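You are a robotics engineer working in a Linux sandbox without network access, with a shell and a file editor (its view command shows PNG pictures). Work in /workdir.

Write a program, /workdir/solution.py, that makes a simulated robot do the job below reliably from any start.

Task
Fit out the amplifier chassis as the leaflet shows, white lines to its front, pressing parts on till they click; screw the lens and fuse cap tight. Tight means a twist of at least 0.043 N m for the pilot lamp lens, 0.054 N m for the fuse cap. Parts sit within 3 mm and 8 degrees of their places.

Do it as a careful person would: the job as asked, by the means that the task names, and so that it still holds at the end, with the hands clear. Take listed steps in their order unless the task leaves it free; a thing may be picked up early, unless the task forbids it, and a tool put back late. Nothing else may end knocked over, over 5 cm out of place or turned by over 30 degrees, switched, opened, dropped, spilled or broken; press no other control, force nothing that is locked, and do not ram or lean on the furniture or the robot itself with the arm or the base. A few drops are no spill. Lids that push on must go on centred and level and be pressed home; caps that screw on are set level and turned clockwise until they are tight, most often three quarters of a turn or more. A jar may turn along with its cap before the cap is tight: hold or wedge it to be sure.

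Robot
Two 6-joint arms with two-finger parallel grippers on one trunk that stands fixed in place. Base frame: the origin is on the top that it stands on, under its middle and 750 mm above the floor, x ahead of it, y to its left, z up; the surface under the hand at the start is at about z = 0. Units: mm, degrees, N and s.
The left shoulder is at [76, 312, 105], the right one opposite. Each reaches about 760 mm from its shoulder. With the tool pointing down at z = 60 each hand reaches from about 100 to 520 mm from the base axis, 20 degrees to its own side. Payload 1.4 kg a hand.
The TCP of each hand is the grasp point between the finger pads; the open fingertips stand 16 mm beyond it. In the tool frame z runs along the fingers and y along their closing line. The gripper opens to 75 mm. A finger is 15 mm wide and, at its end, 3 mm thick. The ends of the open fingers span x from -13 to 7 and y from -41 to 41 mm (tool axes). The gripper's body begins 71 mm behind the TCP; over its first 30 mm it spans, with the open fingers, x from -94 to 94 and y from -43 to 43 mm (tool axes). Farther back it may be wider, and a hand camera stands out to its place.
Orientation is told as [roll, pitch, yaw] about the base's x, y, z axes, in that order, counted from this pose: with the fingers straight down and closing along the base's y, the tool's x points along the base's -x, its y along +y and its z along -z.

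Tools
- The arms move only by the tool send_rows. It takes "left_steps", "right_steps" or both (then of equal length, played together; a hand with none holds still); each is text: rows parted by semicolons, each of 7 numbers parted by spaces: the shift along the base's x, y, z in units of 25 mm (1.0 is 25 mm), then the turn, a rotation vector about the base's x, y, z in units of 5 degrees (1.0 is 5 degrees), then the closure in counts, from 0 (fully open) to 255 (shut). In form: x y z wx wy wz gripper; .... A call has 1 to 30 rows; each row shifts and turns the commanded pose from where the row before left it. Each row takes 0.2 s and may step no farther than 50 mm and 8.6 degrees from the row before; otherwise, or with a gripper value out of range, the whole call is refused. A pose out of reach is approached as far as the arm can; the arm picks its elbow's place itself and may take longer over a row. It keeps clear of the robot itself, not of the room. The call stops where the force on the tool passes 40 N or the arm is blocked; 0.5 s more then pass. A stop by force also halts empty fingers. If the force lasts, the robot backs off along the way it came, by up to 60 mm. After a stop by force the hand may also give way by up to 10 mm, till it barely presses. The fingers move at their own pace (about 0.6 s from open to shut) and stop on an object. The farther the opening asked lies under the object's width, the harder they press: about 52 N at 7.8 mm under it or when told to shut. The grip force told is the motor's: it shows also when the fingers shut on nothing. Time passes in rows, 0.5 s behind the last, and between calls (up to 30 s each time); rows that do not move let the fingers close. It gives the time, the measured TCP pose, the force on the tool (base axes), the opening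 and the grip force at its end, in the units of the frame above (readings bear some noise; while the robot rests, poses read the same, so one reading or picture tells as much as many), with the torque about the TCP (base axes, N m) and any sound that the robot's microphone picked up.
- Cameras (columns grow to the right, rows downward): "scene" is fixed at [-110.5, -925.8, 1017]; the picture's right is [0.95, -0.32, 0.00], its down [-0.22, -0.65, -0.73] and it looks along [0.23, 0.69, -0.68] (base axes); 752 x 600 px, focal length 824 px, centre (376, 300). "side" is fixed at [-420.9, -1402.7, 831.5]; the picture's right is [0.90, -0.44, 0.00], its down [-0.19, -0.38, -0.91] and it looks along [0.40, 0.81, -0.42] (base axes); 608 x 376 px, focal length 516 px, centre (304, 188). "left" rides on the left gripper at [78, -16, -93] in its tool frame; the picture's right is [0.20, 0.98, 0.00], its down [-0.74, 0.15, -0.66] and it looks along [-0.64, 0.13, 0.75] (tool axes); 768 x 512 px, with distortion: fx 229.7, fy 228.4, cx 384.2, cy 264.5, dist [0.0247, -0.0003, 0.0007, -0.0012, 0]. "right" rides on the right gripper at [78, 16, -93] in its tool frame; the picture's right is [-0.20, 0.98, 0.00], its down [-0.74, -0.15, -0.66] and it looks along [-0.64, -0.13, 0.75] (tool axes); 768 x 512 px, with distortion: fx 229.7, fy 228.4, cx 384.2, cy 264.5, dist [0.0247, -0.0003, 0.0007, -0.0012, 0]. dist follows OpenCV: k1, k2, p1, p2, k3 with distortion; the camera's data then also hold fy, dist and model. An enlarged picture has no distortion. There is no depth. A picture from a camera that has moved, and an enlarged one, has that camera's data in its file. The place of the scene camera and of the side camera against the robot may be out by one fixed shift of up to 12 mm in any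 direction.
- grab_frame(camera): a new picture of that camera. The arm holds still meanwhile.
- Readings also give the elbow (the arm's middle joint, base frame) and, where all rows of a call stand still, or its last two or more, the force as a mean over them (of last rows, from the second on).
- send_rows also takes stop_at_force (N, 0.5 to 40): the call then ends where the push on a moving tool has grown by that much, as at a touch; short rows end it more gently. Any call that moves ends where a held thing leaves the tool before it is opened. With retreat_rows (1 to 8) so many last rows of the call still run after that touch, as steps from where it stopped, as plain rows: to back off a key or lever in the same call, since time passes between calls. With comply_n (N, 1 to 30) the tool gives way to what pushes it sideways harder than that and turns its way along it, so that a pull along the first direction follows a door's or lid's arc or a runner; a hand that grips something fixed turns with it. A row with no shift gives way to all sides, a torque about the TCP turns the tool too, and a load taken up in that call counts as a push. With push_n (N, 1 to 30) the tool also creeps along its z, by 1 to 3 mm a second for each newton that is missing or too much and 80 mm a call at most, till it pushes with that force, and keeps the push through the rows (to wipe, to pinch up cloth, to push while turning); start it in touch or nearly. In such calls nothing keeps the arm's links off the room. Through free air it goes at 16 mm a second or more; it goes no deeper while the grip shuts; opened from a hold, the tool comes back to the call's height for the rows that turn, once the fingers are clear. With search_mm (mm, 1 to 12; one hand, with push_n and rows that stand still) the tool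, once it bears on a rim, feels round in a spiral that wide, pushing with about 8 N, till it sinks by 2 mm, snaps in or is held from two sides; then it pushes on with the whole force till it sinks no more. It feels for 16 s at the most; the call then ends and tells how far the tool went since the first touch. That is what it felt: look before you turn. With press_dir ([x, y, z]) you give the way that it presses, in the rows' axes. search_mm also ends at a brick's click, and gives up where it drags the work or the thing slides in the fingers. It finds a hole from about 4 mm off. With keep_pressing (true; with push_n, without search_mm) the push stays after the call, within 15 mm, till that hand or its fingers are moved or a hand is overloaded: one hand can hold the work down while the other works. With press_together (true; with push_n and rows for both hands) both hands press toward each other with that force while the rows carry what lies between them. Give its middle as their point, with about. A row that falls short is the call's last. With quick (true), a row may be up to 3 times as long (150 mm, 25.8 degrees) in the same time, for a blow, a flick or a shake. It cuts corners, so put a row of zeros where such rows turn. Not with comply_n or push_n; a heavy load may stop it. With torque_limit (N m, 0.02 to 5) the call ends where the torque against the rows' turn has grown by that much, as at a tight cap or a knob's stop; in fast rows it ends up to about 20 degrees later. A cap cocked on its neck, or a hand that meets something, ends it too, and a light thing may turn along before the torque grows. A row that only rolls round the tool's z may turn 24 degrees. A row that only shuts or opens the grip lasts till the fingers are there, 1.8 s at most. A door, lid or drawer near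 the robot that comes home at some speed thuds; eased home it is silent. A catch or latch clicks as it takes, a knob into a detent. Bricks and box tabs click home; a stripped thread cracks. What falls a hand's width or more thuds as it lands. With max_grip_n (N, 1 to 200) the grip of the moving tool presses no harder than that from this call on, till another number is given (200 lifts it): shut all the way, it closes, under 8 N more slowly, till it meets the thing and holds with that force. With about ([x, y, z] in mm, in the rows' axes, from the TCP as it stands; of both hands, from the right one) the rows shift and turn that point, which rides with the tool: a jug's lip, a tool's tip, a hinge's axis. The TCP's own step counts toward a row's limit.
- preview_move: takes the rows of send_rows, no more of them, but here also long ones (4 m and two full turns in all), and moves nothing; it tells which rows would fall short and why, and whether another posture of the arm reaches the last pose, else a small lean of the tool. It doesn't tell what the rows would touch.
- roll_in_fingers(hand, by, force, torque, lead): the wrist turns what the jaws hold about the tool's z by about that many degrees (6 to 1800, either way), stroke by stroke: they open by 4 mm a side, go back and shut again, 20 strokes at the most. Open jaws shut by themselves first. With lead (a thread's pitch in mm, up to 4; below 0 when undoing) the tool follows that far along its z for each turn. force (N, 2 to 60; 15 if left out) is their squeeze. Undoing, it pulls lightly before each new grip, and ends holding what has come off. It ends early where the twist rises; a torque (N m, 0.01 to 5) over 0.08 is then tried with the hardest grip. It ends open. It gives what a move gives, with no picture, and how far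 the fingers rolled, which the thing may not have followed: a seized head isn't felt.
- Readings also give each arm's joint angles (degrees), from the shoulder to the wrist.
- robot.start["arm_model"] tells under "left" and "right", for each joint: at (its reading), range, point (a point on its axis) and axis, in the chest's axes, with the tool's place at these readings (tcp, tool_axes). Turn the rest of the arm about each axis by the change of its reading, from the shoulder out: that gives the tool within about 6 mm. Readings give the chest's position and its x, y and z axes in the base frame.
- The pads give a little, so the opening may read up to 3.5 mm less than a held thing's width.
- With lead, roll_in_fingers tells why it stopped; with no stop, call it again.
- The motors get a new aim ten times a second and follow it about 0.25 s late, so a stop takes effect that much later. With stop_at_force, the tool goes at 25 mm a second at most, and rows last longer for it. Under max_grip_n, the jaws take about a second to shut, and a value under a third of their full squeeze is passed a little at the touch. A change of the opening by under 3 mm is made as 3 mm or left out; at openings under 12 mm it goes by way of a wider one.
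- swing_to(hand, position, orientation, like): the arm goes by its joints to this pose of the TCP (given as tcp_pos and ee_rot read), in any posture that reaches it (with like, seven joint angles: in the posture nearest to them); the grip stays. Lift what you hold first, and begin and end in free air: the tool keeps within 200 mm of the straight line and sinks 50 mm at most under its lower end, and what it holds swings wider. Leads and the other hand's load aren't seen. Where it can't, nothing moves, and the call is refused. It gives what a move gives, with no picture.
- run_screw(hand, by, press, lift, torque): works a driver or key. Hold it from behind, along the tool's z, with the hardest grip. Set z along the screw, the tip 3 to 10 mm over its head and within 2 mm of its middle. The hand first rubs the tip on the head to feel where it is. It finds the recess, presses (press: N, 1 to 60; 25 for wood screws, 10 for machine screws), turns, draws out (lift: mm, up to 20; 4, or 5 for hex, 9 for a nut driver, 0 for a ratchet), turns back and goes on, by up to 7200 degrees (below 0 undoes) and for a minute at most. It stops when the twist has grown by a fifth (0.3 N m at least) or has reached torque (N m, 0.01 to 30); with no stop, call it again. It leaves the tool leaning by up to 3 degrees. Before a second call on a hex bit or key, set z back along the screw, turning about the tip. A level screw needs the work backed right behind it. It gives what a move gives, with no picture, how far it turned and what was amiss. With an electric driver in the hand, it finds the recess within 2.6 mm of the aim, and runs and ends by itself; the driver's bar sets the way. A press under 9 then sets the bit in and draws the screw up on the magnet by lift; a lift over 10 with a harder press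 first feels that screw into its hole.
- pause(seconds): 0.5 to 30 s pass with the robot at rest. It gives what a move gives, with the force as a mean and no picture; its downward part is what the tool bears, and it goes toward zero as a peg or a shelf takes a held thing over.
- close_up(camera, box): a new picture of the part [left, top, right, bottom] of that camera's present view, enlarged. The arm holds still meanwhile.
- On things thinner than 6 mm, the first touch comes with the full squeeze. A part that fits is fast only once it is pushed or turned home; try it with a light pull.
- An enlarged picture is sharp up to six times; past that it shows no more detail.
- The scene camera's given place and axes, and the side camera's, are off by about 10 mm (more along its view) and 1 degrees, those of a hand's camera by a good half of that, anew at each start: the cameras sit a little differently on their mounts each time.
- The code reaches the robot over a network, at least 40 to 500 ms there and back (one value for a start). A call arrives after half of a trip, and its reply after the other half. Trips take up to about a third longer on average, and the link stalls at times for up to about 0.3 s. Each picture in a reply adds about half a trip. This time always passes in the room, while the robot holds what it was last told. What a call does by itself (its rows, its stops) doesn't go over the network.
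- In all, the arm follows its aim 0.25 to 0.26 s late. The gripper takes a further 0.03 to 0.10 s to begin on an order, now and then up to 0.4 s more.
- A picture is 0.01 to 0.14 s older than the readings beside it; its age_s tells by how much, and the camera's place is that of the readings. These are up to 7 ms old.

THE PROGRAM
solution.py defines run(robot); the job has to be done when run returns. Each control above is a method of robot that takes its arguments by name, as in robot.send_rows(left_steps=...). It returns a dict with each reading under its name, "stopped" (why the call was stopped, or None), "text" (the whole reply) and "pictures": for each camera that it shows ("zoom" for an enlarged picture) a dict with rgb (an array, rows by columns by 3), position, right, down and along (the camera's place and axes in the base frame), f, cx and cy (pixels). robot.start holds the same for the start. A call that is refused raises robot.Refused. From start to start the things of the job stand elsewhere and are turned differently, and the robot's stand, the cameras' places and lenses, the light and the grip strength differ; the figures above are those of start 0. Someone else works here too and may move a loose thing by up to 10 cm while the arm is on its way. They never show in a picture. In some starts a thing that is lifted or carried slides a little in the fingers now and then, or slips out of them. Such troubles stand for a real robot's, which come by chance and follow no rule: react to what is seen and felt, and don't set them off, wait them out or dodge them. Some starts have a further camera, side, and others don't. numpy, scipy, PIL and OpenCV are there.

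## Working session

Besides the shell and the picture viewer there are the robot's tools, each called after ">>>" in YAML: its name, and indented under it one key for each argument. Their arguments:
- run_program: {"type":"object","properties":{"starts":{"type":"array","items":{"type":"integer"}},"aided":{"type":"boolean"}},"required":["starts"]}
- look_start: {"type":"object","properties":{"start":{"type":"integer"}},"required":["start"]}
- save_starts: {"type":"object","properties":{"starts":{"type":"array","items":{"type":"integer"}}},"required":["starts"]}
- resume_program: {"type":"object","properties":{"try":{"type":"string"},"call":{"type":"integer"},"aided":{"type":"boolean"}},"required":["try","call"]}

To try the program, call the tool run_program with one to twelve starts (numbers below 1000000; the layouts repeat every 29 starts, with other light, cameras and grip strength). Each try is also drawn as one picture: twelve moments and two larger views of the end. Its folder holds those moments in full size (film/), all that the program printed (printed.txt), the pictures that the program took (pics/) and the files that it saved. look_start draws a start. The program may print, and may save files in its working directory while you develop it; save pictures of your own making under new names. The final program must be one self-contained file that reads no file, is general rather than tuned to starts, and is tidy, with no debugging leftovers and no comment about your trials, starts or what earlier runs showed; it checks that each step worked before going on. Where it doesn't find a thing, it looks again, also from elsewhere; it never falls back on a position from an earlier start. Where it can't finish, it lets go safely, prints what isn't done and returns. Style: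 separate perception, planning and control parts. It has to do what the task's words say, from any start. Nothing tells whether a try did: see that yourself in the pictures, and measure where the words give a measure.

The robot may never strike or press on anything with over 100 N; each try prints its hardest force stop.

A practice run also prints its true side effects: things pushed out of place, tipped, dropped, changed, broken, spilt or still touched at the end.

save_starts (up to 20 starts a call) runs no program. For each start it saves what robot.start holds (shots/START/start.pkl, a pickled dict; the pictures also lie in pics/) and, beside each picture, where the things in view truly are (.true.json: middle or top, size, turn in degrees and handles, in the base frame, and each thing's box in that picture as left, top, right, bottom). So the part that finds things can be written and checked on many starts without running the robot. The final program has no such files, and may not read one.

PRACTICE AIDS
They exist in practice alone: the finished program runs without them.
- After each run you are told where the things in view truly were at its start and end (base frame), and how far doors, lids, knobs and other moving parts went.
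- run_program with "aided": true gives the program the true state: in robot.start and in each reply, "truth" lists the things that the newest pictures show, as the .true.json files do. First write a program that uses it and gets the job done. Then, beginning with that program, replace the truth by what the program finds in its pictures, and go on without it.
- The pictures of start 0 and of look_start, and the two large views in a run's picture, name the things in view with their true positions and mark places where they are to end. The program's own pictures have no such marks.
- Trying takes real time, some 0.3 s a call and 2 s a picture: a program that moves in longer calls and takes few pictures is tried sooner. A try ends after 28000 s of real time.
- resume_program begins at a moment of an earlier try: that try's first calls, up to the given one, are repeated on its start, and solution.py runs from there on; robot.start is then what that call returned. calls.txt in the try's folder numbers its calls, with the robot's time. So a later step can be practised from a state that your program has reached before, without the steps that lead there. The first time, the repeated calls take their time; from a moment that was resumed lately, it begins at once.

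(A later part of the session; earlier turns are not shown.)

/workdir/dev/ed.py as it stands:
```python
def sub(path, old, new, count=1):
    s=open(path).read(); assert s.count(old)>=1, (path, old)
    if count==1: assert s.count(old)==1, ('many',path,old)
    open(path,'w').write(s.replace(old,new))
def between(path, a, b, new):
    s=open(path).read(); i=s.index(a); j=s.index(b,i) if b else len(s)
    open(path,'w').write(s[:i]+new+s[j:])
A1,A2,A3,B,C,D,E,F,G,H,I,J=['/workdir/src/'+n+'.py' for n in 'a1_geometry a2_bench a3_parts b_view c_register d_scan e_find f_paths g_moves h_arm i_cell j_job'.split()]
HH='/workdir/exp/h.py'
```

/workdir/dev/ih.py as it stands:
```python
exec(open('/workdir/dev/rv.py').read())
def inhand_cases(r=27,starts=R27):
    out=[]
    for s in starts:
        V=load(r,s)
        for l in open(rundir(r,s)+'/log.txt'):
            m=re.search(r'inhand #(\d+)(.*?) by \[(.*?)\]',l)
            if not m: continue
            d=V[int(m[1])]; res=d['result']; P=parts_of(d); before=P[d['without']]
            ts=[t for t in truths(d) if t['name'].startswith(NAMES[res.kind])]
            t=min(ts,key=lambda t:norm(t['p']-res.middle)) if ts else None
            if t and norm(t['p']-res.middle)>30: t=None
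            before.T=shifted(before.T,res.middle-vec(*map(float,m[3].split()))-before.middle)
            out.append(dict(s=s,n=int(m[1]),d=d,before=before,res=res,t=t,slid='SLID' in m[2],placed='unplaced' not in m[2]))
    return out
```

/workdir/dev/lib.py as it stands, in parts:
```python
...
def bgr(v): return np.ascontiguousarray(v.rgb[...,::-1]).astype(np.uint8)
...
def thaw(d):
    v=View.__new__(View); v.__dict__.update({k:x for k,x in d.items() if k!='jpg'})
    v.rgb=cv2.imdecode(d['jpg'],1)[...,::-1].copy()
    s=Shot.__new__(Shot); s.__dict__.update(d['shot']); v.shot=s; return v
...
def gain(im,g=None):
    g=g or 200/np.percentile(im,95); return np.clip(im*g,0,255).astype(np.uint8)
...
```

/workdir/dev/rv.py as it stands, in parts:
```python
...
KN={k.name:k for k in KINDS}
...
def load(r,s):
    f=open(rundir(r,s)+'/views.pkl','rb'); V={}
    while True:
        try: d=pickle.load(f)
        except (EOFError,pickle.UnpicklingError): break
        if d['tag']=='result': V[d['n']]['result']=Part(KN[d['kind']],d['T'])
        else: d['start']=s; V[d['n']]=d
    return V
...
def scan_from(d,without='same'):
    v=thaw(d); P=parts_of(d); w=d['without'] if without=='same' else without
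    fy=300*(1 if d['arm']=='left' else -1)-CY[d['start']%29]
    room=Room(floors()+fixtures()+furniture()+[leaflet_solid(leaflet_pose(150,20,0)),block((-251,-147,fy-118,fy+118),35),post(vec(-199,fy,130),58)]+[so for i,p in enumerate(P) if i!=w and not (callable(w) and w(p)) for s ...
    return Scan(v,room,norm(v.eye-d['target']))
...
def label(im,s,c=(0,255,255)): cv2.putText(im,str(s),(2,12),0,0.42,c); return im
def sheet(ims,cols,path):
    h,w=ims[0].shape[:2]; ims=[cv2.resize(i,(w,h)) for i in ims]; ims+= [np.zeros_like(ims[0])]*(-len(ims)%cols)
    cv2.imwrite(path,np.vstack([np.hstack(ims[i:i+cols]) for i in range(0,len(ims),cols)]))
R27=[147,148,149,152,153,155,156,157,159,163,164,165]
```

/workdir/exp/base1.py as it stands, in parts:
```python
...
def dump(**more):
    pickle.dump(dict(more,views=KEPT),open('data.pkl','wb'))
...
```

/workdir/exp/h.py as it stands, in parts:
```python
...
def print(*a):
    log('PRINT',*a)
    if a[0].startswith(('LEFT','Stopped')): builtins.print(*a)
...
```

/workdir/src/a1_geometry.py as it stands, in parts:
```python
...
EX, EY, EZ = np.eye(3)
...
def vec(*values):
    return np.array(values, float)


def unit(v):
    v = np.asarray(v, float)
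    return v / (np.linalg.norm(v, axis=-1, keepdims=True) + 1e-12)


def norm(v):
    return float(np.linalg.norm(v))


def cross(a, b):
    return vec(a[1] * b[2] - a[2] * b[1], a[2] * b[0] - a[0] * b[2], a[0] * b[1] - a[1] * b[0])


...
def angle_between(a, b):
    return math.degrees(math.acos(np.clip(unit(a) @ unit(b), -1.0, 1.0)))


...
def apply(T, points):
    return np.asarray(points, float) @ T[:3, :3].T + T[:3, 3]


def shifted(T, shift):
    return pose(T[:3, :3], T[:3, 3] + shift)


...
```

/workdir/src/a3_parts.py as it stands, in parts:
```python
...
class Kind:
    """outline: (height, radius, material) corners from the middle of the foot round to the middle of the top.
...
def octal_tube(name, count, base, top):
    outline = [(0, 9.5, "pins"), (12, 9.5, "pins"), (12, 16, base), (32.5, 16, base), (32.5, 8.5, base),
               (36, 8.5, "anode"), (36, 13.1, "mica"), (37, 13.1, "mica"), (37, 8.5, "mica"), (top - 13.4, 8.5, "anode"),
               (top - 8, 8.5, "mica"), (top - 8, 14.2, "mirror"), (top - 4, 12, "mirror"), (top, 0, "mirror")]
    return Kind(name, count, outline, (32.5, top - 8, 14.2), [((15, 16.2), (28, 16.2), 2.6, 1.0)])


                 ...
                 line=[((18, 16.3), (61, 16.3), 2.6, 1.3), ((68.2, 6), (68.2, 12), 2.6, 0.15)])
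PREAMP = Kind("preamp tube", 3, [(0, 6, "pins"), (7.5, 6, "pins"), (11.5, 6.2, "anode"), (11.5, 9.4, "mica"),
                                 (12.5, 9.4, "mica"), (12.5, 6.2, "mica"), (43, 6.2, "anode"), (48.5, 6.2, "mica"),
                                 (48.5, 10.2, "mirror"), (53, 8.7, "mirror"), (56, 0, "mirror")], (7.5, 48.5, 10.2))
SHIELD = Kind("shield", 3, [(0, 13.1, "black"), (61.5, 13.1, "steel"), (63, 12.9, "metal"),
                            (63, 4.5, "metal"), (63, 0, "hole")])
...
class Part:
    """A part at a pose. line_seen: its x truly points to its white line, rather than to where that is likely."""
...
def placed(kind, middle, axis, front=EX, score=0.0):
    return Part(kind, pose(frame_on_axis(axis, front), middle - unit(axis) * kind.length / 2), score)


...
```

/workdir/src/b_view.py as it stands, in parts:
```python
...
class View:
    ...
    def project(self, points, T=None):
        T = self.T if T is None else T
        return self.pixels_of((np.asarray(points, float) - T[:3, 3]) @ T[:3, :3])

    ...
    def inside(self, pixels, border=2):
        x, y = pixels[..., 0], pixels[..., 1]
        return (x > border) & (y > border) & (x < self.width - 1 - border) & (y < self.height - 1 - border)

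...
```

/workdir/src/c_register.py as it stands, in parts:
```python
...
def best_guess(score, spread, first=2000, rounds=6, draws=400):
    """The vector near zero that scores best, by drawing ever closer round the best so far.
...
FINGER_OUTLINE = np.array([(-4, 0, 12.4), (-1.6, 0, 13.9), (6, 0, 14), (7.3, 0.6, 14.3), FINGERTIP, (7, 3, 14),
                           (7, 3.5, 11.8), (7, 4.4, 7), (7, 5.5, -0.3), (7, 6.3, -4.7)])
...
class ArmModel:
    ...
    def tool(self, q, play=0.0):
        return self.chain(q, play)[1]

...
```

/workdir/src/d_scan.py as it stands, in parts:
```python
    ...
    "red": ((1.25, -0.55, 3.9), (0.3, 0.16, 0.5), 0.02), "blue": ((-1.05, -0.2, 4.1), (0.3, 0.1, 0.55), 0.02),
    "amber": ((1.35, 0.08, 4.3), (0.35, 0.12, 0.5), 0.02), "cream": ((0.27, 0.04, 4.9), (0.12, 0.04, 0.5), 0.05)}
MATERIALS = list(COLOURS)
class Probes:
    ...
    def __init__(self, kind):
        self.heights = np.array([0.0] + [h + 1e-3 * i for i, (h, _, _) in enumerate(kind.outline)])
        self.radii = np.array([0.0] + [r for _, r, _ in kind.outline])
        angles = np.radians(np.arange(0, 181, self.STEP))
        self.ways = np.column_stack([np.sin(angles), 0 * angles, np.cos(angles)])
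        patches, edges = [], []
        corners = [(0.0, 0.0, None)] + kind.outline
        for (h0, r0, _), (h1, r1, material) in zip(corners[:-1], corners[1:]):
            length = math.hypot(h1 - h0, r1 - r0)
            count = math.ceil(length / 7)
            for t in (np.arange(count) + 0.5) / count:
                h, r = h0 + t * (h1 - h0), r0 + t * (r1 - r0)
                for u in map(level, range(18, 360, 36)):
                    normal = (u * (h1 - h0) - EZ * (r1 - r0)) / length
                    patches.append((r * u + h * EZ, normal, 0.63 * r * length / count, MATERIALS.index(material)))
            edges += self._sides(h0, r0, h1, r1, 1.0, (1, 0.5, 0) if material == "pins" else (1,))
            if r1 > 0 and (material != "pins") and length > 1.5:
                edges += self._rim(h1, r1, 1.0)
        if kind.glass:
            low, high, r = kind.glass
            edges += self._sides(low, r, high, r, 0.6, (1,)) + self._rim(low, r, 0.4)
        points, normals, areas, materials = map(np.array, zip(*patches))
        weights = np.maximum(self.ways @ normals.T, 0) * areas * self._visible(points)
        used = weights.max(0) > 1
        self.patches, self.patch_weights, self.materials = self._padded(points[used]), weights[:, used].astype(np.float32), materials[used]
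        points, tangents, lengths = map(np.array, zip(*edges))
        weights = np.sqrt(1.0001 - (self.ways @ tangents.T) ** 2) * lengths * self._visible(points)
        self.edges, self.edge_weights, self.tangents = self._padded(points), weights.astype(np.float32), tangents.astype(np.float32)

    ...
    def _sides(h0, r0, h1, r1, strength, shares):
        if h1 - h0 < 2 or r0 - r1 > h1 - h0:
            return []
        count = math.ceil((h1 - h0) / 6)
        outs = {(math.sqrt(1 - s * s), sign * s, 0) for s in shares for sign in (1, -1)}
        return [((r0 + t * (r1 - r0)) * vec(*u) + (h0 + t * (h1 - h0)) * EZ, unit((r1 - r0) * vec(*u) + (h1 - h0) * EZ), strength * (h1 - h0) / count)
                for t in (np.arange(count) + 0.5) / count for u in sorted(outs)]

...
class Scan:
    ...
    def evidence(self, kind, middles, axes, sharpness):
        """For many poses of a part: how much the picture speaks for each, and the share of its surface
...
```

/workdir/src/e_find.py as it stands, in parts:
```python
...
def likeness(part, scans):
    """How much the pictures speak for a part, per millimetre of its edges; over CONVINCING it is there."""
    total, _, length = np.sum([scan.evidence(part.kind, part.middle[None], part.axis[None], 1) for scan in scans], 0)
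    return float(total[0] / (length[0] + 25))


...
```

```bash
cd /workdir; sed -n 1,135p src/c_register.py; grep -n "FINGER_OUTLINE =" -A2 src/c_register.py; ls runs/027_start149/pics | head -30 | tr '\n' ' '
```

```text
# ======================================================================================
# Perception: where a camera stands, from the edges of the chassis, the racks and the mat
# ======================================================================================

BRIGHTER = unit(vec(1, 1, 1))


class Edges:
    """Points on edges, each with its tangent and the change of colour across it."""

    def __init__(self, points, tangents, colours):
        self.points, self.tangents = points, unit(tangents)
        self.colours = np.broadcast_to(unit(colours), points.shape)

    def __len__(self):
        return len(self.points)

    def __getitem__(self, chosen):
        return Edges(self.points[chosen], self.tangents[chosen], self.colours[chosen])

    @staticmethod
    def joined(parts):
        return Edges(*[np.concatenate([getattr(e, name) for e in parts]) for name in ("points", "tangents", "colours")])

    @staticmethod
    def circle(centre, radius, outward, count=20):
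        a = np.linspace(0, 2 * math.pi, count, endpoint=False)
        u = np.column_stack([np.cos(a), np.sin(a), 0 * a])
        return Edges(centre + radius * u, np.cross(EZ, u), outward)

    @staticmethod
    def line(corners, rightward, spacing):
        parts = []
        for a, b in zip(corners[:-1], corners[1:]):
            count = max(1, round(norm(b - a) / spacing))
            points = a + np.outer((np.arange(count) + 0.5) / count, b - a)
            parts.append(Edges(points, np.tile(b - a, (count, 1)), rightward))
        return Edges.joined(parts)

    @staticmethod
    def rectangle(outline, z, outward, spacing):
        x0, x1, y0, y1 = outline
        corners = [vec(x, y, z) for x, y in ((x0, y0), (x1, y0), (x1, y1), (x0, y1), (x0, y0))]
        return Edges.line(corners, outward, spacing)

    def in_picture(self, view, T=None):
        """The edges' pixels and their normals there."""
        pixels = view.project(self.points, T)
        t = unit(view.project(self.points + 0.1 * self.tangents, T) - pixels)
        return pixels, np.column_stack([-t[:, 1], t[:, 0]])


def bench_edges():
    wood = vec(1, 0.7, 0.3)
    parts = [Edges.rectangle(STRIP, CHASSIS_TOP + 0.4, vec(-0.6, 1, 1), 7),
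             Edges.rectangle(MAT, MAT_TOP, vec(1, 0.3, -0.8), 9),
             Edges.rectangle(BIG_RACK, BIG_RACK_TOP + 0.3, -wood, 8),
             Edges.rectangle(SMALL_RACK, SMALL_RACK_TOP + 0.3, -wood, 7),
             Edges.rectangle(FUSE_STAND[[0, 0, 1, 1]] + (-12, 12, -12, 12), FUSE_STAND[2] + 0.3, -wood, 6),
             Edges.circle(FUSE_HOLDER + 0.3 * EZ, 3.6, BRIGHTER, 10),
             Edges.circle(FUSE_HOLDER + 0.3 * EZ, 6.7, vec(1, 0.1, 0.1), 12)]
    ends = Edges.rectangle(CHASSIS, CHASSIS_TOP + 0.4, -BRIGHTER, 8)
    parts.append(ends[np.abs(ends.tangents[:, 0]) > 0.5])
    for p in OCTAL_SOCKETS:
        parts += [Edges.circle(p + 0.3 * EZ, 10.2, vec(1, 0.6, 0.5)), Edges.circle(p + 0.3 * EZ, 16.3, vec(0, 1, 1))]
    for p in NOVAL_SOCKETS:
        parts += [Edges.circle(p + 0.3 * EZ, 6.5, BRIGHTER, 16), Edges.circle(p + 0.3 * EZ, 10.6, -BRIGHTER, 16)]
    parts += [Edges.circle(p + 0.3 * EZ, 11.0, BRIGHTER, 16) for p in BIG_HOLES]
    parts += [Edges.circle(p + 0.3 * EZ, 7.3, BRIGHTER, 14) for p in SMALL_HOLES]
    return Edges.joined(parts)


def nudged(T, change):
    """T shifted by the first three numbers and turned about its own axes by the last three."""
    return pose(T[:3, :3] @ rot(change[3:]), T[:3, 3] + change[:3])


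def nudge_between(A, B):
    return np.concatenate([B[:3, 3] - A[:3, 3], cv2.Rodrigues(A[:3, :3].T @ B[:3, :3])[0].ravel() * 180 / math.pi])


def project_nudged(view, points, changes):
    """The pixels of the points for many small changes of the camera's pose."""
    R = view.T[:3, :3] @ Rotation.from_rotvec(changes[:, 3:], degrees=True).as_matrix()
    return view.pixels_of((points - view.eye - changes[:, None, :3]) @ R)


def best_guess(score, spread, first=2000, rounds=6, draws=400):
    """The vector near zero that scores best, by drawing ever closer round the best so far.

    spread is a square root of the covariance to begin with."""
    random = np.random.default_rng(0)
    guesses = random.normal(size=(first, len(spread))) @ spread.T
    guesses[0], kept = 0, draws // 20
    for step in range(rounds + 1):
        scores = np.concatenate([score(guesses[i:i + 210]) for i in range(0, len(guesses), 210)])
        best = guesses[np.argsort(-scores)[:kept]]
        noise = random.normal(size=(draws, len(spread))) @ spread.T * 0.55 ** (step + 1)
        guesses = np.concatenate([best, best[random.integers(0, kept, draws)] + noise])
    return best[0], float(scores.max())


def slopes(view, blur):
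    """The picture's relative change per pixel along its rows and its columns, as six channels."""
    smooth = view.blurred(blur) + 12.0
    return [cv2.Sobel(smooth, -1, dx, 1 - dx) / (8 * smooth) for dx in (1, 0)]


def edge_strength(view, gradient, pixels, normals, colours):
    across = view.sample(pixels, gradient[0]) * normals[:, :1] + view.sample(pixels, gradient[1]) * normals[:, 1:]
    return np.sum(across * colours, -1) * view.inside(pixels)


def nearest_edges(view, pixels, normals, colours, reach):
    """How far along each normal the edge truly lies, and how strong it is."""
    steps = np.arange(-reach - 1.5, reach + 1.51, 0.5)
    profile = view.sample(pixels[:, None] + steps[:, None] * normals[:, None], view.blurred())
    profile = np.einsum("nkc,nc->nk", profile, colours / (profile.mean(1) + 12.0))
    slope, steps = profile[:, 2:] - profile[:, :-2], steps[1:-1]
    k = np.argmax((slope * np.exp(-0.5 * (steps / reach) ** 2))[:, 1:-1], 1) + 1
    before, peak, after = (slope[np.arange(len(k)), k + d] for d in (-1, 0, 1))
    between = np.clip(0.5 * (before - after) / np.minimum(before - 2 * peak + after, -1e-6), -1, 1)
    return steps[k] + 0.5 * between, peak * (peak >= before) * (peak >= after)


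def edges_in_sight(view, edges, room):
    rise = unit(view.eye - edges.points)[:, 2]
    edges = edges[view.shows(edges.points, 4) & (rise > 0.45)]
    return edges[~room.hides(view.eye, edges.points)] if len(edges) else edges


def search_colours(view, spread):
    """Moves the camera to where the red strip and the blue mat fit the picture best."""
193:FINGER_OUTLINE = np.array([(-4, 0, 12.4), (-1.6, 0, 13.9), (6, 0, 14), (7.3, 0.6, 14.3), FINGERTIP, (7, 3, 14),
194-                           (7, 3.5, 11.8), (7, 4.4, 7), (7, 5.5, -0.3), (7, 6.3, -4.7)])
195-
000_left.json 000_left.png 000_right.json 000_right.png 000_scene.json 000_scene.png 000_side.json 000_side.png 005_left.json 005_left.png 008_left.json 008_left.png 009_zoom.json 009_zoom.png 011_left.json 011_left.png 012_zoom.json 012_zoom.png 015_left.json 015_left.png 016_zoom.json 016_zoom.png 018_left.json 018_left.png 019_zoom.json 019_zoom.png 021_left.json 021_left.png 022_zoom.json 022_zoom.png 
```

```bash
cd /workdir; python - <<'E'
exec(open('/workdir/dev/rv.py').read())
ims=[]
for s,arm in ((149,'left'),(156,'left'),(159,'right')):
    V=load(27,s); L=[d for d in V.values() if d['arm']==arm]
    def vis(d):
        v=thaw(d); return v.inside(v.project(apply(d['tool'],[vec(0,sd*d['gap']/2,14) for sd in (1,-1)])),10).all()
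    for lo,hi in ((70,80),(35,50),(15,30)):
        d=next((d for d in L if lo<d['gap']<hi and vis(d)),None)
        if d is None: ims.append(np.zeros((400,600,3),np.uint8)); continue
        v=thaw(d); im=gain(bgr(v)); 
        for sd in (1,-1):
            P=apply(d['tool'],(FINGER_OUTLINE+EY*d['gap']/2)*(1,sd,1)); cv2.polylines(im,[(v.project(P)*8-4).astype(np.int32)],False,(0,255,0),1,cv2.LINE_AA,3)
        ims.append(label(cv2.resize(im,(600,400)),f"{s} {arm} #{d['n']} gap {d['gap']}"))
sheet(ims,3,'v/a.png')
E
```

```text
(no output)
```

View /workdir/v/a.png

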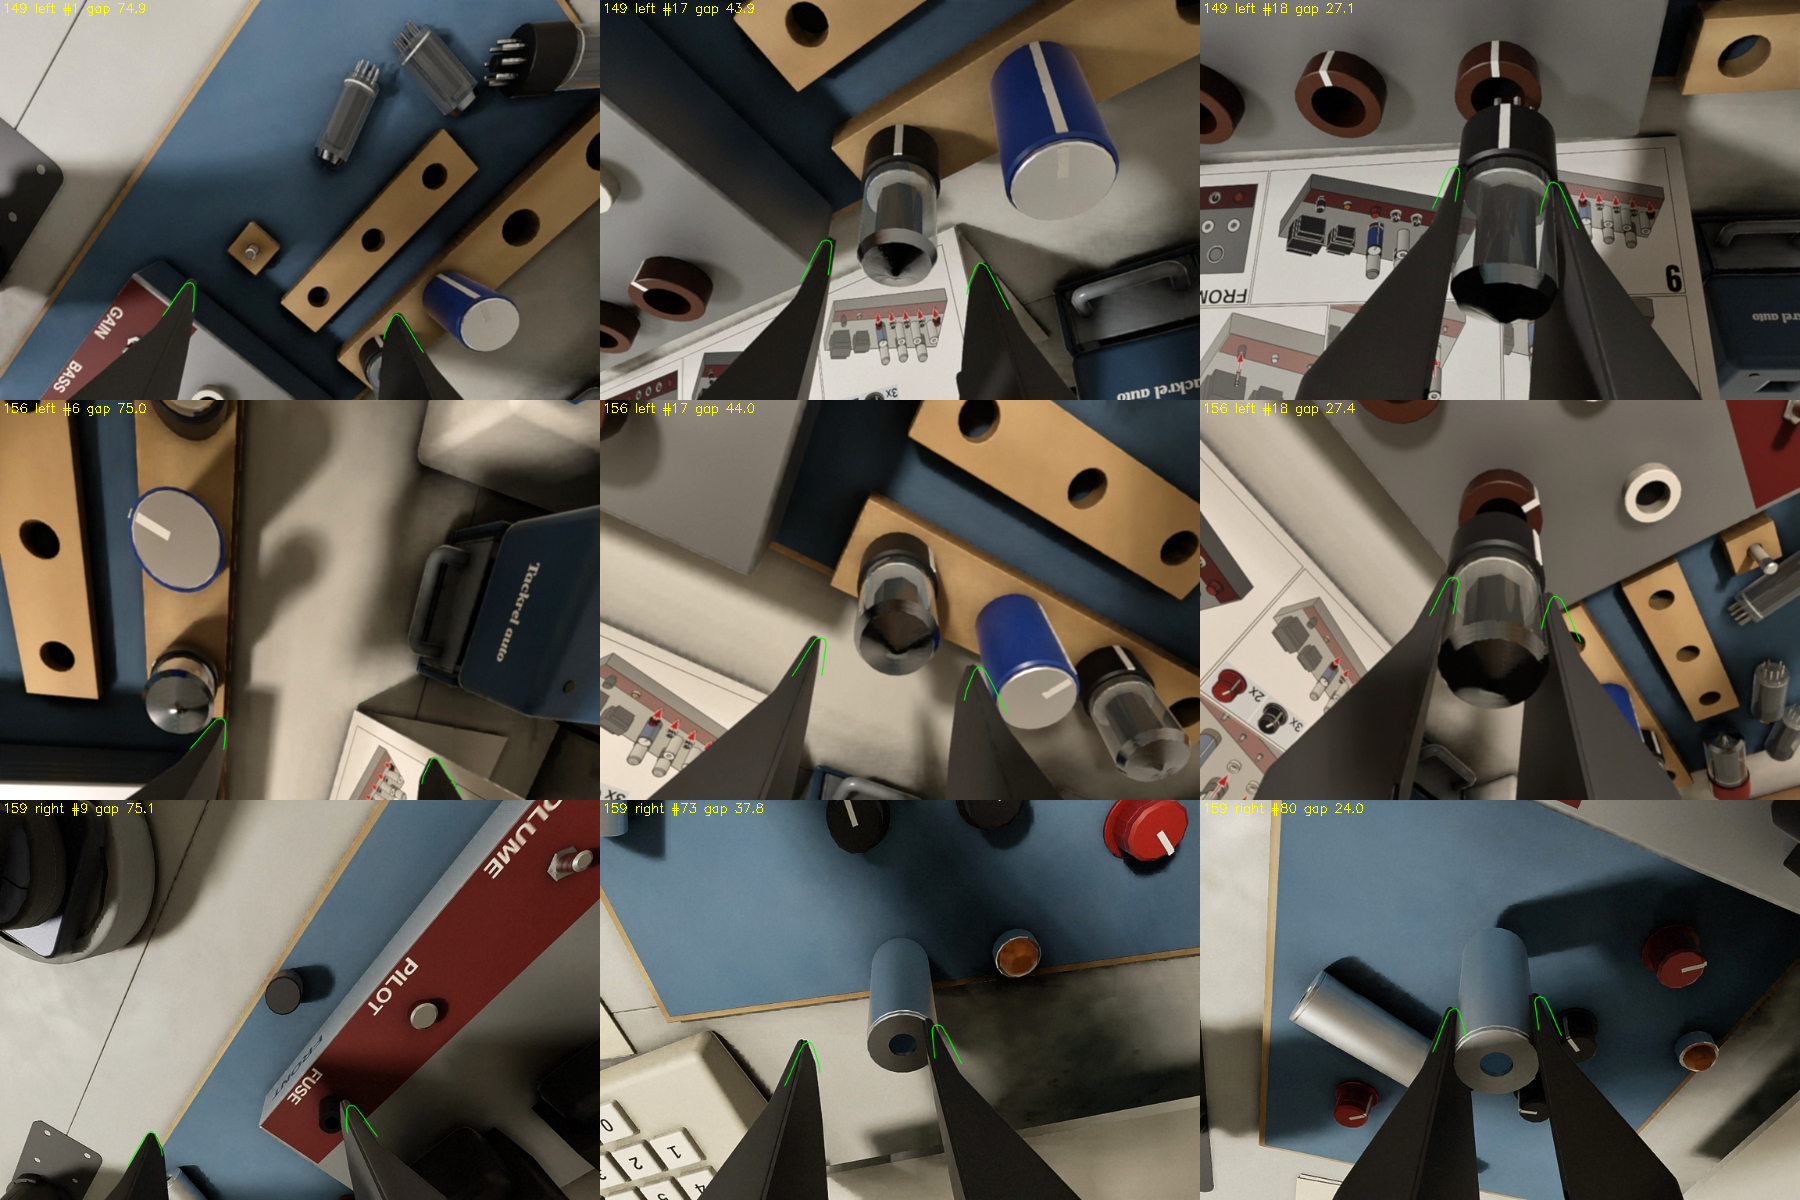

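```bash
cd /workdir; python - <<'E'
exec(open('dev/ed.py').read())
between(A3,'PREAMP = Kind(','SHIELD = Kind(','''PREAMP = Kind("preamp tube", 3, [(0, 6, "pins"), (7.5, 6, "pins"), (11.3, 6.2, "glass"), (11.3, 9.2, "mica"), (12.3, 9.2, "mica"),
                                 (12.3, 6.2, "mica"), (43, 6.2, "anode"), (48.5, 6.2, "glass"), (48.5, 10.2, "mirror"),
                                 (52.5, 8.8, "mirror"), (54.5, 3, "mirror"), (57, 0, "mirror")], (7.5, 48.5, 10.2))
''')
sub(A3,'(top - 8, 8.5, "mica"), (top - 8, 14.2','(top - 8, 8.5, "glass"), (top - 8, 14.2')
sub(D,'''"cream": ((0.27, 0.04, 4.9), (0.12, 0.04, 0.5), 0.05)}''','''"cream": ((0.27, 0.04, 4.9), (0.12, 0.04, 0.5), 0.05),
    "glass": ((0.08, 0.02, 4.6), (0.15, 0.04, 0.5), 0.4)}''')
sub(D,'''            edges += self._sides(h0, r0, h1, r1, 1.0, (1, 0.5, 0) if material == "pins" else (1,))
            if r1 > 0 and (material != "pins") and length > 1.5:''','''            edges += self._sides(h0, r0, h1, r1, 1.0, {"pins": (1, 0.5, 0), "glass": ()}.get(material, (1,)))
            if r1 > 0 and material not in ("pins", "glass") and length > 1.5:''')
E
cat > dev/t53.py <<'E'
exec(open('/workdir/dev/ih.py').read())
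def variants(part,tool,scan,downs):
    kind, R = part.kind, tool[:3, :3]
    to_middle = (part.middle - apply(tool, 6 * EZ)) @ part.axis
    pivot, leans = part.middle - to_middle * part.axis, np.array([cross(R[:, 1], part.axis), R[:, 1]])
    def fit(spread, sharpnesses, way):
        def poses(changes):
            axes = unit(part.axis + np.radians(changes[:, 3:5]) @ leans)
            return pivot + (changes[:, :3]+changes[:,5:]*way) @ R.T + to_middle * axes, axes
        def score(changes):
            return scan.evidence(kind, *poses(changes), sharpness)[0] - 2 * np.sum((changes / spread) ** 2, 1)
        start=np.zeros(6)
        for step, sharpness in enumerate(sharpnesses):
            start = start + best_guess(lambda c: score(start + c), np.diag(spread) * 0.5 ** step, 300, 4, 100)[0]
        (middle,), (axis,) = poses(start[None])
        p=placed(kind, middle, axis, part.T[:3, 0], float(score(start[None])[0])); return (p.T,p.score,likeness(p,[scan]),start)
    sw = 1.0 if kind.length > 35 else 0.1
    out={'k12':fit(vec(1.2,1.8,0.9,1.6*sw,0.6*sw,1e-3),(1,2),EZ),'k012':fit(vec(1.2,1.8,0.9,1.6*sw,0.6*sw,1e-3),(0,1,2),EZ),
         'free':fit(vec(5,1.8,7,9*sw,0.6*sw,1e-3),(0,1,2),EZ),'shift':fit(vec(5,1.8,7,2*sw,0.6*sw,1e-3),(0,1,2),EZ)}
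    out['grav']=max([fit(vec(1.2,1.8,0.9,2*sw,0.6*sw,7),(0,1,2),unit(g*(1,0,1))) for g in downs],key=lambda o:o[1])
    return out
part=int(sys.argv[1]); res=[]
for s in R27[part::2]:
    V=load(27,s)
    for c in inhand_cases(27,[s]):
        if not c['t']: continue
        d=c['d']; R=d['tool'][:3,:3]; prev=V[c['n']-1]['tool'][:3,:3]; downs=[-R[2]]+([-prev[2]] if angle_between(R[2],prev[2])>15 else [])
        b=c['before']; b.T=shifted(b.T,0*EZ)
        res.append(dict(s=s,n=c['n'],kind=b.kind.name,before=b.T,t=c['t'],R=R,placed=c['placed'],old=c['res'].T,v=variants(b,d['tool'],scan_from(d),downs)))
pickle.dump(res,open(f'/workdir/dev/ih{part}.pkl','wb'))
E
(timeout 570 python dev/t53.py 0 & timeout 570 python dev/t53.py 1; wait); ls -la dev/ih?.pkl
```

```text
-rw-r--r-- 1 agent agent 336654 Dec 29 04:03 dev/ih0.pkl
-rw-r--r-- 1 agent agent 310045 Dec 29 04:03 dev/ih1.pkl
```

```bash
cd /workdir; cat > dev/t54.py <<'E'
exec(open('/workdir/dev/rv.py').read())
Rs=pickle.load(open('dev/ih0.pkl','rb'))+pickle.load(open('dev/ih1.pkl','rb'))
def err(r,T):
    p=Part(KN[r['kind']],T); e=r['t']['p']-p.middle; R=r['R']; return vec(e@cross(R[:,1],p.axis),e@R[:,1],e@p.axis,r['t']['tilt']-p.tilt)
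for k in ('before','old','k12','k012'):
    E=np.array([err(r,r[k] if k in r else r['v'][k][0]) for r in Rs if r['placed'] and norm(err(r,r['before'])[:3])<4.5]); print(k,len(E),E.mean(0),E.std(0),np.abs(E).max(0))
for r in Rs:
    v=r['v']; k=max(v['k12'],v['k012'],key=lambda o:o[1]); g=[(v[n][1]-k[1])/max(k[1],40) for n in ('free','shift','grav')]
    if max(g)>0.12 or norm(err(r,k[0])[:3])>4.5 or abs(err(r,k[0])[3])>5:
        print(r['s'],r['n'],r['kind'][:5],f'{k[1]:.0f} l{k[2]:.2f}',np.round(err(r,k[0])).astype(int),*[f"| {n} {gg:.2f} l{v[n][2]:.2f} {np.round(err(r,v[n][0])).astype(int)}" for n,gg in zip(('free','shift','grav'),g)])
E
python dev/t54.py | sed 's/  */ /g'
```

```text
before 227 [-0.1 0.1 0.2 0.12] [1.3 1.16 1.04 0.61] [3.75 2.95 3.81 3.29]
old 227 [-0.47 -0.02 0.19 -0.38] [1.27 0.66 1.27 1.15] [ 8.62 3.11 10.38 9.4 ]
k12 227 [-0.51 -0.09 0.17 -0.23] [0.93 0.48 0.8 0.73] [2.63 1.81 2.25 3.16]
k012 227 [-0.55 -0.11 0.19 -0.22] [0.96 0.49 0.8 0.73] [2.91 1.83 2.47 2.82]
147 50 pream 67 l0.40 [1 0 2 1] | free 0.16 l0.46 [ 3 0 3 -5] | shift -0.10 l0.40 [ 1 -1 3 0] | grav 0.03 l0.40 [1 0 1 1]
147 67 shiel 72 l0.39 [2 2 4 0] | free 0.05 l0.39 [1 2 4 1] | shift 0.07 l0.39 [1 2 4 1] | grav 0.08 l0.39 [1 2 4 1]
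149 30 recti 129 l0.80 [ 0 1 -1 0] | free 0.24 l0.78 [-1 1 0 0] | shift 0.25 l0.78 [-1 0 0 0] | grav 0.20 l0.81 [-1 1 0 0]
149 40 pream 108 l0.70 [-1 0 0 0] | free 0.21 l0.72 [-1 0 0 -6] | shift 0.08 l0.69 [-1 0 0 -1] | grav 0.06 l0.71 [-1 0 0 0]
149 43 pream 55 l0.47 [ 2 0 -4 4] | free 0.49 l0.47 [ 1 0 -1 2] | shift 0.19 l0.43 [ 4 1 -6 5] | grav 0.18 l0.42 [ 4 1 -7 5]
149 50 pream 44 l0.30 [ 1 0 -2 -2] | free 0.32 l0.30 [ 1 0 -2 -3] | shift 0.23 l0.29 [ 0 0 0 -1] | grav 0.15 l0.30 [ 2 0 -3 -2]
149 55 pream 100 l0.63 [-2 1 -1 0] | free 0.33 l0.64 [-5 0 -2 -5] | shift 0.23 l0.64 [-3 1 -1 -1] | grav 0.15 l0.64 [-5 0 -1 -1]
149 57 pream 52 l0.31 [-1 0 0 -1] | free 0.27 l0.30 [-3 0 2 0] | shift 0.26 l0.29 [-3 0 2 0] | grav 0.01 l0.29 [ 0 0 -2 -1]
149 65 shiel 121 l0.97 [0 0 0 1] | free 0.12 l0.97 [1 0 0 1] | shift 0.13 l0.94 [ 0 0 -1 1] | grav 0.12 l0.97 [ 0 0 -1 1]
153 53 pream 120 l0.67 [-1 0 0 0] | free 0.11 l0.70 [-4 -1 -1 -2] | shift 0.15 l0.69 [-4 -1 0 0] | grav 0.12 l0.69 [-4 -1 -1 0]
153 68 shiel 47 l0.16 [0 1 3 1] | free -0.44 l0.22 [ -3 0 1 -22] | shift 0.16 l0.19 [-1 0 3 1] | grav 0.16 l0.19 [0 1 3 1]
156 34 pream 103 l0.54 [ 0 0 0 -1] | free 0.14 l0.56 [-4 -1 0 -2] | shift 0.13 l0.57 [-4 -1 0 -2] | grav 0.15 l0.57 [-4 -1 0 -1]
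156 35 pream 96 l0.51 [-14 -2 0 -7] | free 0.15 l0.60 [-3 -1 0 -6] | shift 0.14 l0.61 [-3 -1 0 -7] | grav -0.02 l0.51 [-15 -2 0 -6]
156 36 pream 126 l0.86 [-13 -1 0 -8] | free 0.23 l0.95 [-3 0 0 -5] | shift 0.25 l0.96 [-3 0 0 -6] | grav 0.26 l0.97 [-3 0 0 -6]
156 55 pream 91 l0.62 [-8 -2 -1 -6] | free 0.26 l0.63 [-4 -1 0 -1] | shift 0.31 l0.64 [-7 -1 -1 -6] | grav 0.13 l0.60 [-8 -2 -2 -5]
156 56 pream 138 l0.81 [-10 -1 1 -5] | free 0.21 l0.95 [-2 0 -1 -6] | shift 0.20 l0.94 [-3 0 -1 -5] | grav 0.19 l0.95 [-2 0 -1 -6]
156 75 shiel 107 l0.89 [ 0 2 -1 17] | free 0.21 l0.89 [ 0 2 0 16] | shift 0.18 l0.89 [ 0 2 0 16] | grav 0.19 l0.89 [ 0 2 0 16]
159 47 pream 97 l0.56 [ 0 -1 0 1] | free 0.33 l0.57 [-1 -1 0 -6] | shift 0.10 l0.55 [-2 -1 -1 1] | grav 0.07 l0.56 [-1 -1 0 0]
159 48 pream 143 l0.60 [-1 -1 0 -6] | free 0.01 l0.60 [-1 -1 -1 -5] | shift -0.00 l0.60 [-1 -1 -1 -6] | grav -0.02 l0.60 [-1 -1 0 -6]
159 49 pream 161 l0.66 [-2 0 0 6] | free 0.01 l0.67 [-2 0 0 5] | shift 0.01 l0.66 [-5 0 -1 6] | grav -0.00 l0.67 [-3 0 0 6]
159 87 shiel 62 l0.56 [-1 0 -1 1] | free 0.32 l0.56 [ 0 0 -1 -8] | shift 0.11 l0.56 [-1 0 0 0] | grav 0.09 l0.57 [-1 0 0 0]
159 94 shiel 78 l0.67 [-1 1 0 1] | free 0.19 l0.63 [ 0 2 0 -7] | shift 0.04 l0.67 [-2 2 0 1] | grav 0.04 l0.67 [-1 1 0 0]
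164 31 recti -1 l0.68 [-2 1 -3 1] | free 5.54 l0.95 [0 0 1 0] | shift 5.68 l0.94 [0 0 0 0] | grav 5.77 l0.94 [0 0 1 0]
164 36 capac 137 l0.86 [ 2 -1 0 1] | free 0.27 l0.96 [ 6 -2 4 -7] | shift 0.14 l0.91 [ 3 -1 3 0] | grav 0.17 l0.91 [ 2 -1 3 0]
164 47 pream 109 l0.69 [-1 -1 -1 -1] | free 0.17 l0.68 [-2 -1 -1 -5] | shift 0.12 l0.68 [-2 -1 -1 -2] | grav 0.11 l0.69 [-2 -1 -1 -2]
164 49 pream 58 l0.24 [ 0 0 0 -1] | free 0.15 l0.26 [-1 0 1 -1] | shift 0.20 l0.25 [-1 0 1 -1] | grav -0.02 l0.23 [ 0 0 -1 -1]
164 64 shiel 62 l0.63 [1 0 0 0] | free 0.23 l0.67 [-1 -1 -3 0] | shift 0.19 l0.66 [-1 -1 -4 0] | grav -0.03 l0.62 [1 0 1 0]
164 66 shiel 97 l0.98 [-1 -1 0 -1] | free 0.15 l0.85 [ 1 -1 -1 -8] | shift 0.10 l0.98 [-1 -1 0 -1] | grav 0.11 l0.98 [-1 -1 0 -1]
164 95 red k 50 l0.51 [-3 1 2 1] | free 0.22 l0.52 [-4 0 3 1] | shift 0.18 l0.53 [-5 0 4 1] | grav 0.01 l0.57 [-2 1 1 1]
164 101 black 78 l0.83 [-1 -1 0 2] | free 0.13 l0.86 [-4 -1 3 1] | shift 0.12 l0.86 [-4 -1 3 2] | grav 0.03 l0.79 [ 1 -1 -1 2]
164 108 black 77 l0.79 [-1 0 0 0] | free 0.12 l0.83 [-3 1 3 0] | shift 0.12 l0.82 [-3 1 3 0] | grav 0.13 l0.82 [-3 1 3 0]
164 111 black 79 l0.95 [-1 0 1 1] | free 0.16 l0.95 [-2 0 4 1] | shift 0.16 l0.96 [-2 0 4 1] | grav 0.12 l0.97 [-2 0 3 1]
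148 63 pream 116 l0.61 [-1 2 1 0] | free 0.17 l0.66 [-4 1 0 -1] | shift 0.13 l0.66 [-5 1 0 0] | grav 0.17 l0.66 [-5 1 0 0]
148 70 shiel 51 l1.18 [ 1 0 -4 -2] | free 1.04 l1.24 [-5 -1 5 -1] | shift 0.94 l1.29 [-3 -1 3 0] | grav 0.99 l1.29 [-3 -1 3 0]
148 84 shiel 72 l0.95 [-1 0 0 1] | free 0.15 l0.77 [ 1 0 -1 -12] | shift -0.01 l0.89 [-1 0 0 1] | grav -0.01 l0.95 [-1 0 0 0]
148 86 shiel 85 l0.59 [ 1 0 -2 -1] | free 0.22 l0.59 [ 0 0 0 -1] | shift 0.12 l0.59 [-1 0 0 0] | grav 0.15 l0.58 [ 0 0 -1 -1]
152 22 power 160 l0.58 [-1 0 0 1] | free 0.14 l0.60 [ 0 0 0 -1] | shift 0.11 l0.59 [ 0 0 0 -1] | grav 0.03 l0.60 [ 0 0 0 -1]
152 30 capac 113 l0.86 [0 0 0 0] | free 0.19 l0.98 [-3 -1 -3 2] | shift 0.19 l0.97 [-3 0 -2 1] | grav -0.01 l0.87 [-1 0 0 0]
155 32 recti 171 l1.05 [4 0 1 0] | free 0.48 l1.16 [-1 0 -1 0] | shift 0.45 l1.13 [ 0 0 -1 -2] | grav 0.45 l1.12 [ 0 0 -1 -2]
155 61 pream 108 l0.61 [-4 -1 0 0] | free 0.11 l0.61 [-4 -1 0 -1] | shift 0.14 l0.60 [-2 0 0 -1] | grav 0.12 l0.61 [-4 -1 0 -1]
155 63 pream 60 l0.27 [ 0 0 0 -1] | free 0.12 l0.31 [-3 -1 3 -1] | shift 0.14 l0.30 [-2 -1 3 -1] | grav 0.01 l0.27 [ 0 0 0 -1]
155 70 pream 101 l0.51 [-2 1 -1 -1] | free 0.23 l0.56 [-7 0 -2 -4] | shift 0.19 l0.56 [-7 0 -2 -2] | grav 0.19 l0.55 [-6 0 -1 -1]
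157 35 pream 117 l0.58 [0 2 0 0] | free 0.20 l0.61 [-5 2 -1 -2] | shift 0.17 l0.60 [-5 2 -1 -2] | grav 0.16 l0.60 [-5 2 -1 0]
157 48 pream 40 l0.27 [ 0 0 -1 -1] | free 0.30 l0.32 [-5 -1 5 -1] | shift 0.35 l0.32 [-3 0 3 0] | grav 0.13 l0.27 [ 1 0 -2 -2]
157 69 shiel 37 l0.34 [2 1 0 9] | free 0.92 l0.48 [-4 1 1 1] | shift 0.68 l0.48 [-5 2 2 9] | grav 0.24 l0.48 [-4 2 1 10]
157 74 fuse 20 l0.34 [ 0 -1 1 0] | free 0.14 l0.37 [-2 -1 4 0] | shift 0.14 l0.36 [-3 -1 4 0] | grav 0.13 l0.37 [-1 -1 3 0]
163 31 pream 107 l0.70 [-5 -1 0 0] | free 0.10 l0.68 [ 0 0 -1 -2] | shift 0.09 l0.70 [-1 0 0 0] | grav 0.07 l0.72 [-3 0 0 0]
163 38 pream 72 l0.33 [-1 0 0 1] | free 0.12 l0.34 [-3 0 2 -1] | shift 0.12 l0.34 [-2 0 2 0] | grav -0.00 l0.33 [ 0 0 -1 1]
163 46 pream 66 l0.35 [-2 -1 0 0] | free 0.14 l0.35 [-2 -1 1 0] | shift -0.09 l0.35 [-1 -1 -1 1] | grav 0.06 l0.35 [-2 -1 1 0]
165 30 power 140 l0.66 [ 0 0 -2 0] | free 0.24 l0.66 [-1 0 0 -1] | shift 0.25 l0.66 [-1 0 -1 0] | grav 0.18 l0.64 [-2 0 1 -1]
165 50 pream 32 l0.34 [ 2 -1 -1 1] | free 0.69 l0.54 [ 3 -1 4 -4] | shift 1.07 l0.49 [ 0 -1 1 -1] | grav 0.44 l0.50 [ 2 -1 4 1]
165 52 pream 41 l0.31 [ 1 0 -1 -2] | free 0.31 l0.26 [ 0 0 0 -1] | shift 0.33 l0.27 [-1 0 2 0] | grav 0.23 l0.30 [ 2 0 -3 -3]
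165 59 pream 31 l0.24 [ 0 0 -1 -1] | free 0.59 l0.24 [-2 0 2 0] | shift 0.66 l0.25 [-3 0 2 0] | grav 0.34 l0.22 [ 2 0 -5 -3]
165 67 shiel 88 l0.79 [-1 1 -1 0] | free 0.14 l0.72 [ 3 1 -3 -12] | shift 0.09 l0.78 [-1 1 -1 1] | grav 0.10 l0.78 [-2 1 -1 0]
165 72 shiel 80 l0.54 [ 0 1 0 -1] | free 0.14 l0.54 [ 0 1 0 -1] | shift 0.12 l0.55 [-1 1 0 0] | grav 0.09 l0.55 [ 0 1 0 -1]
```

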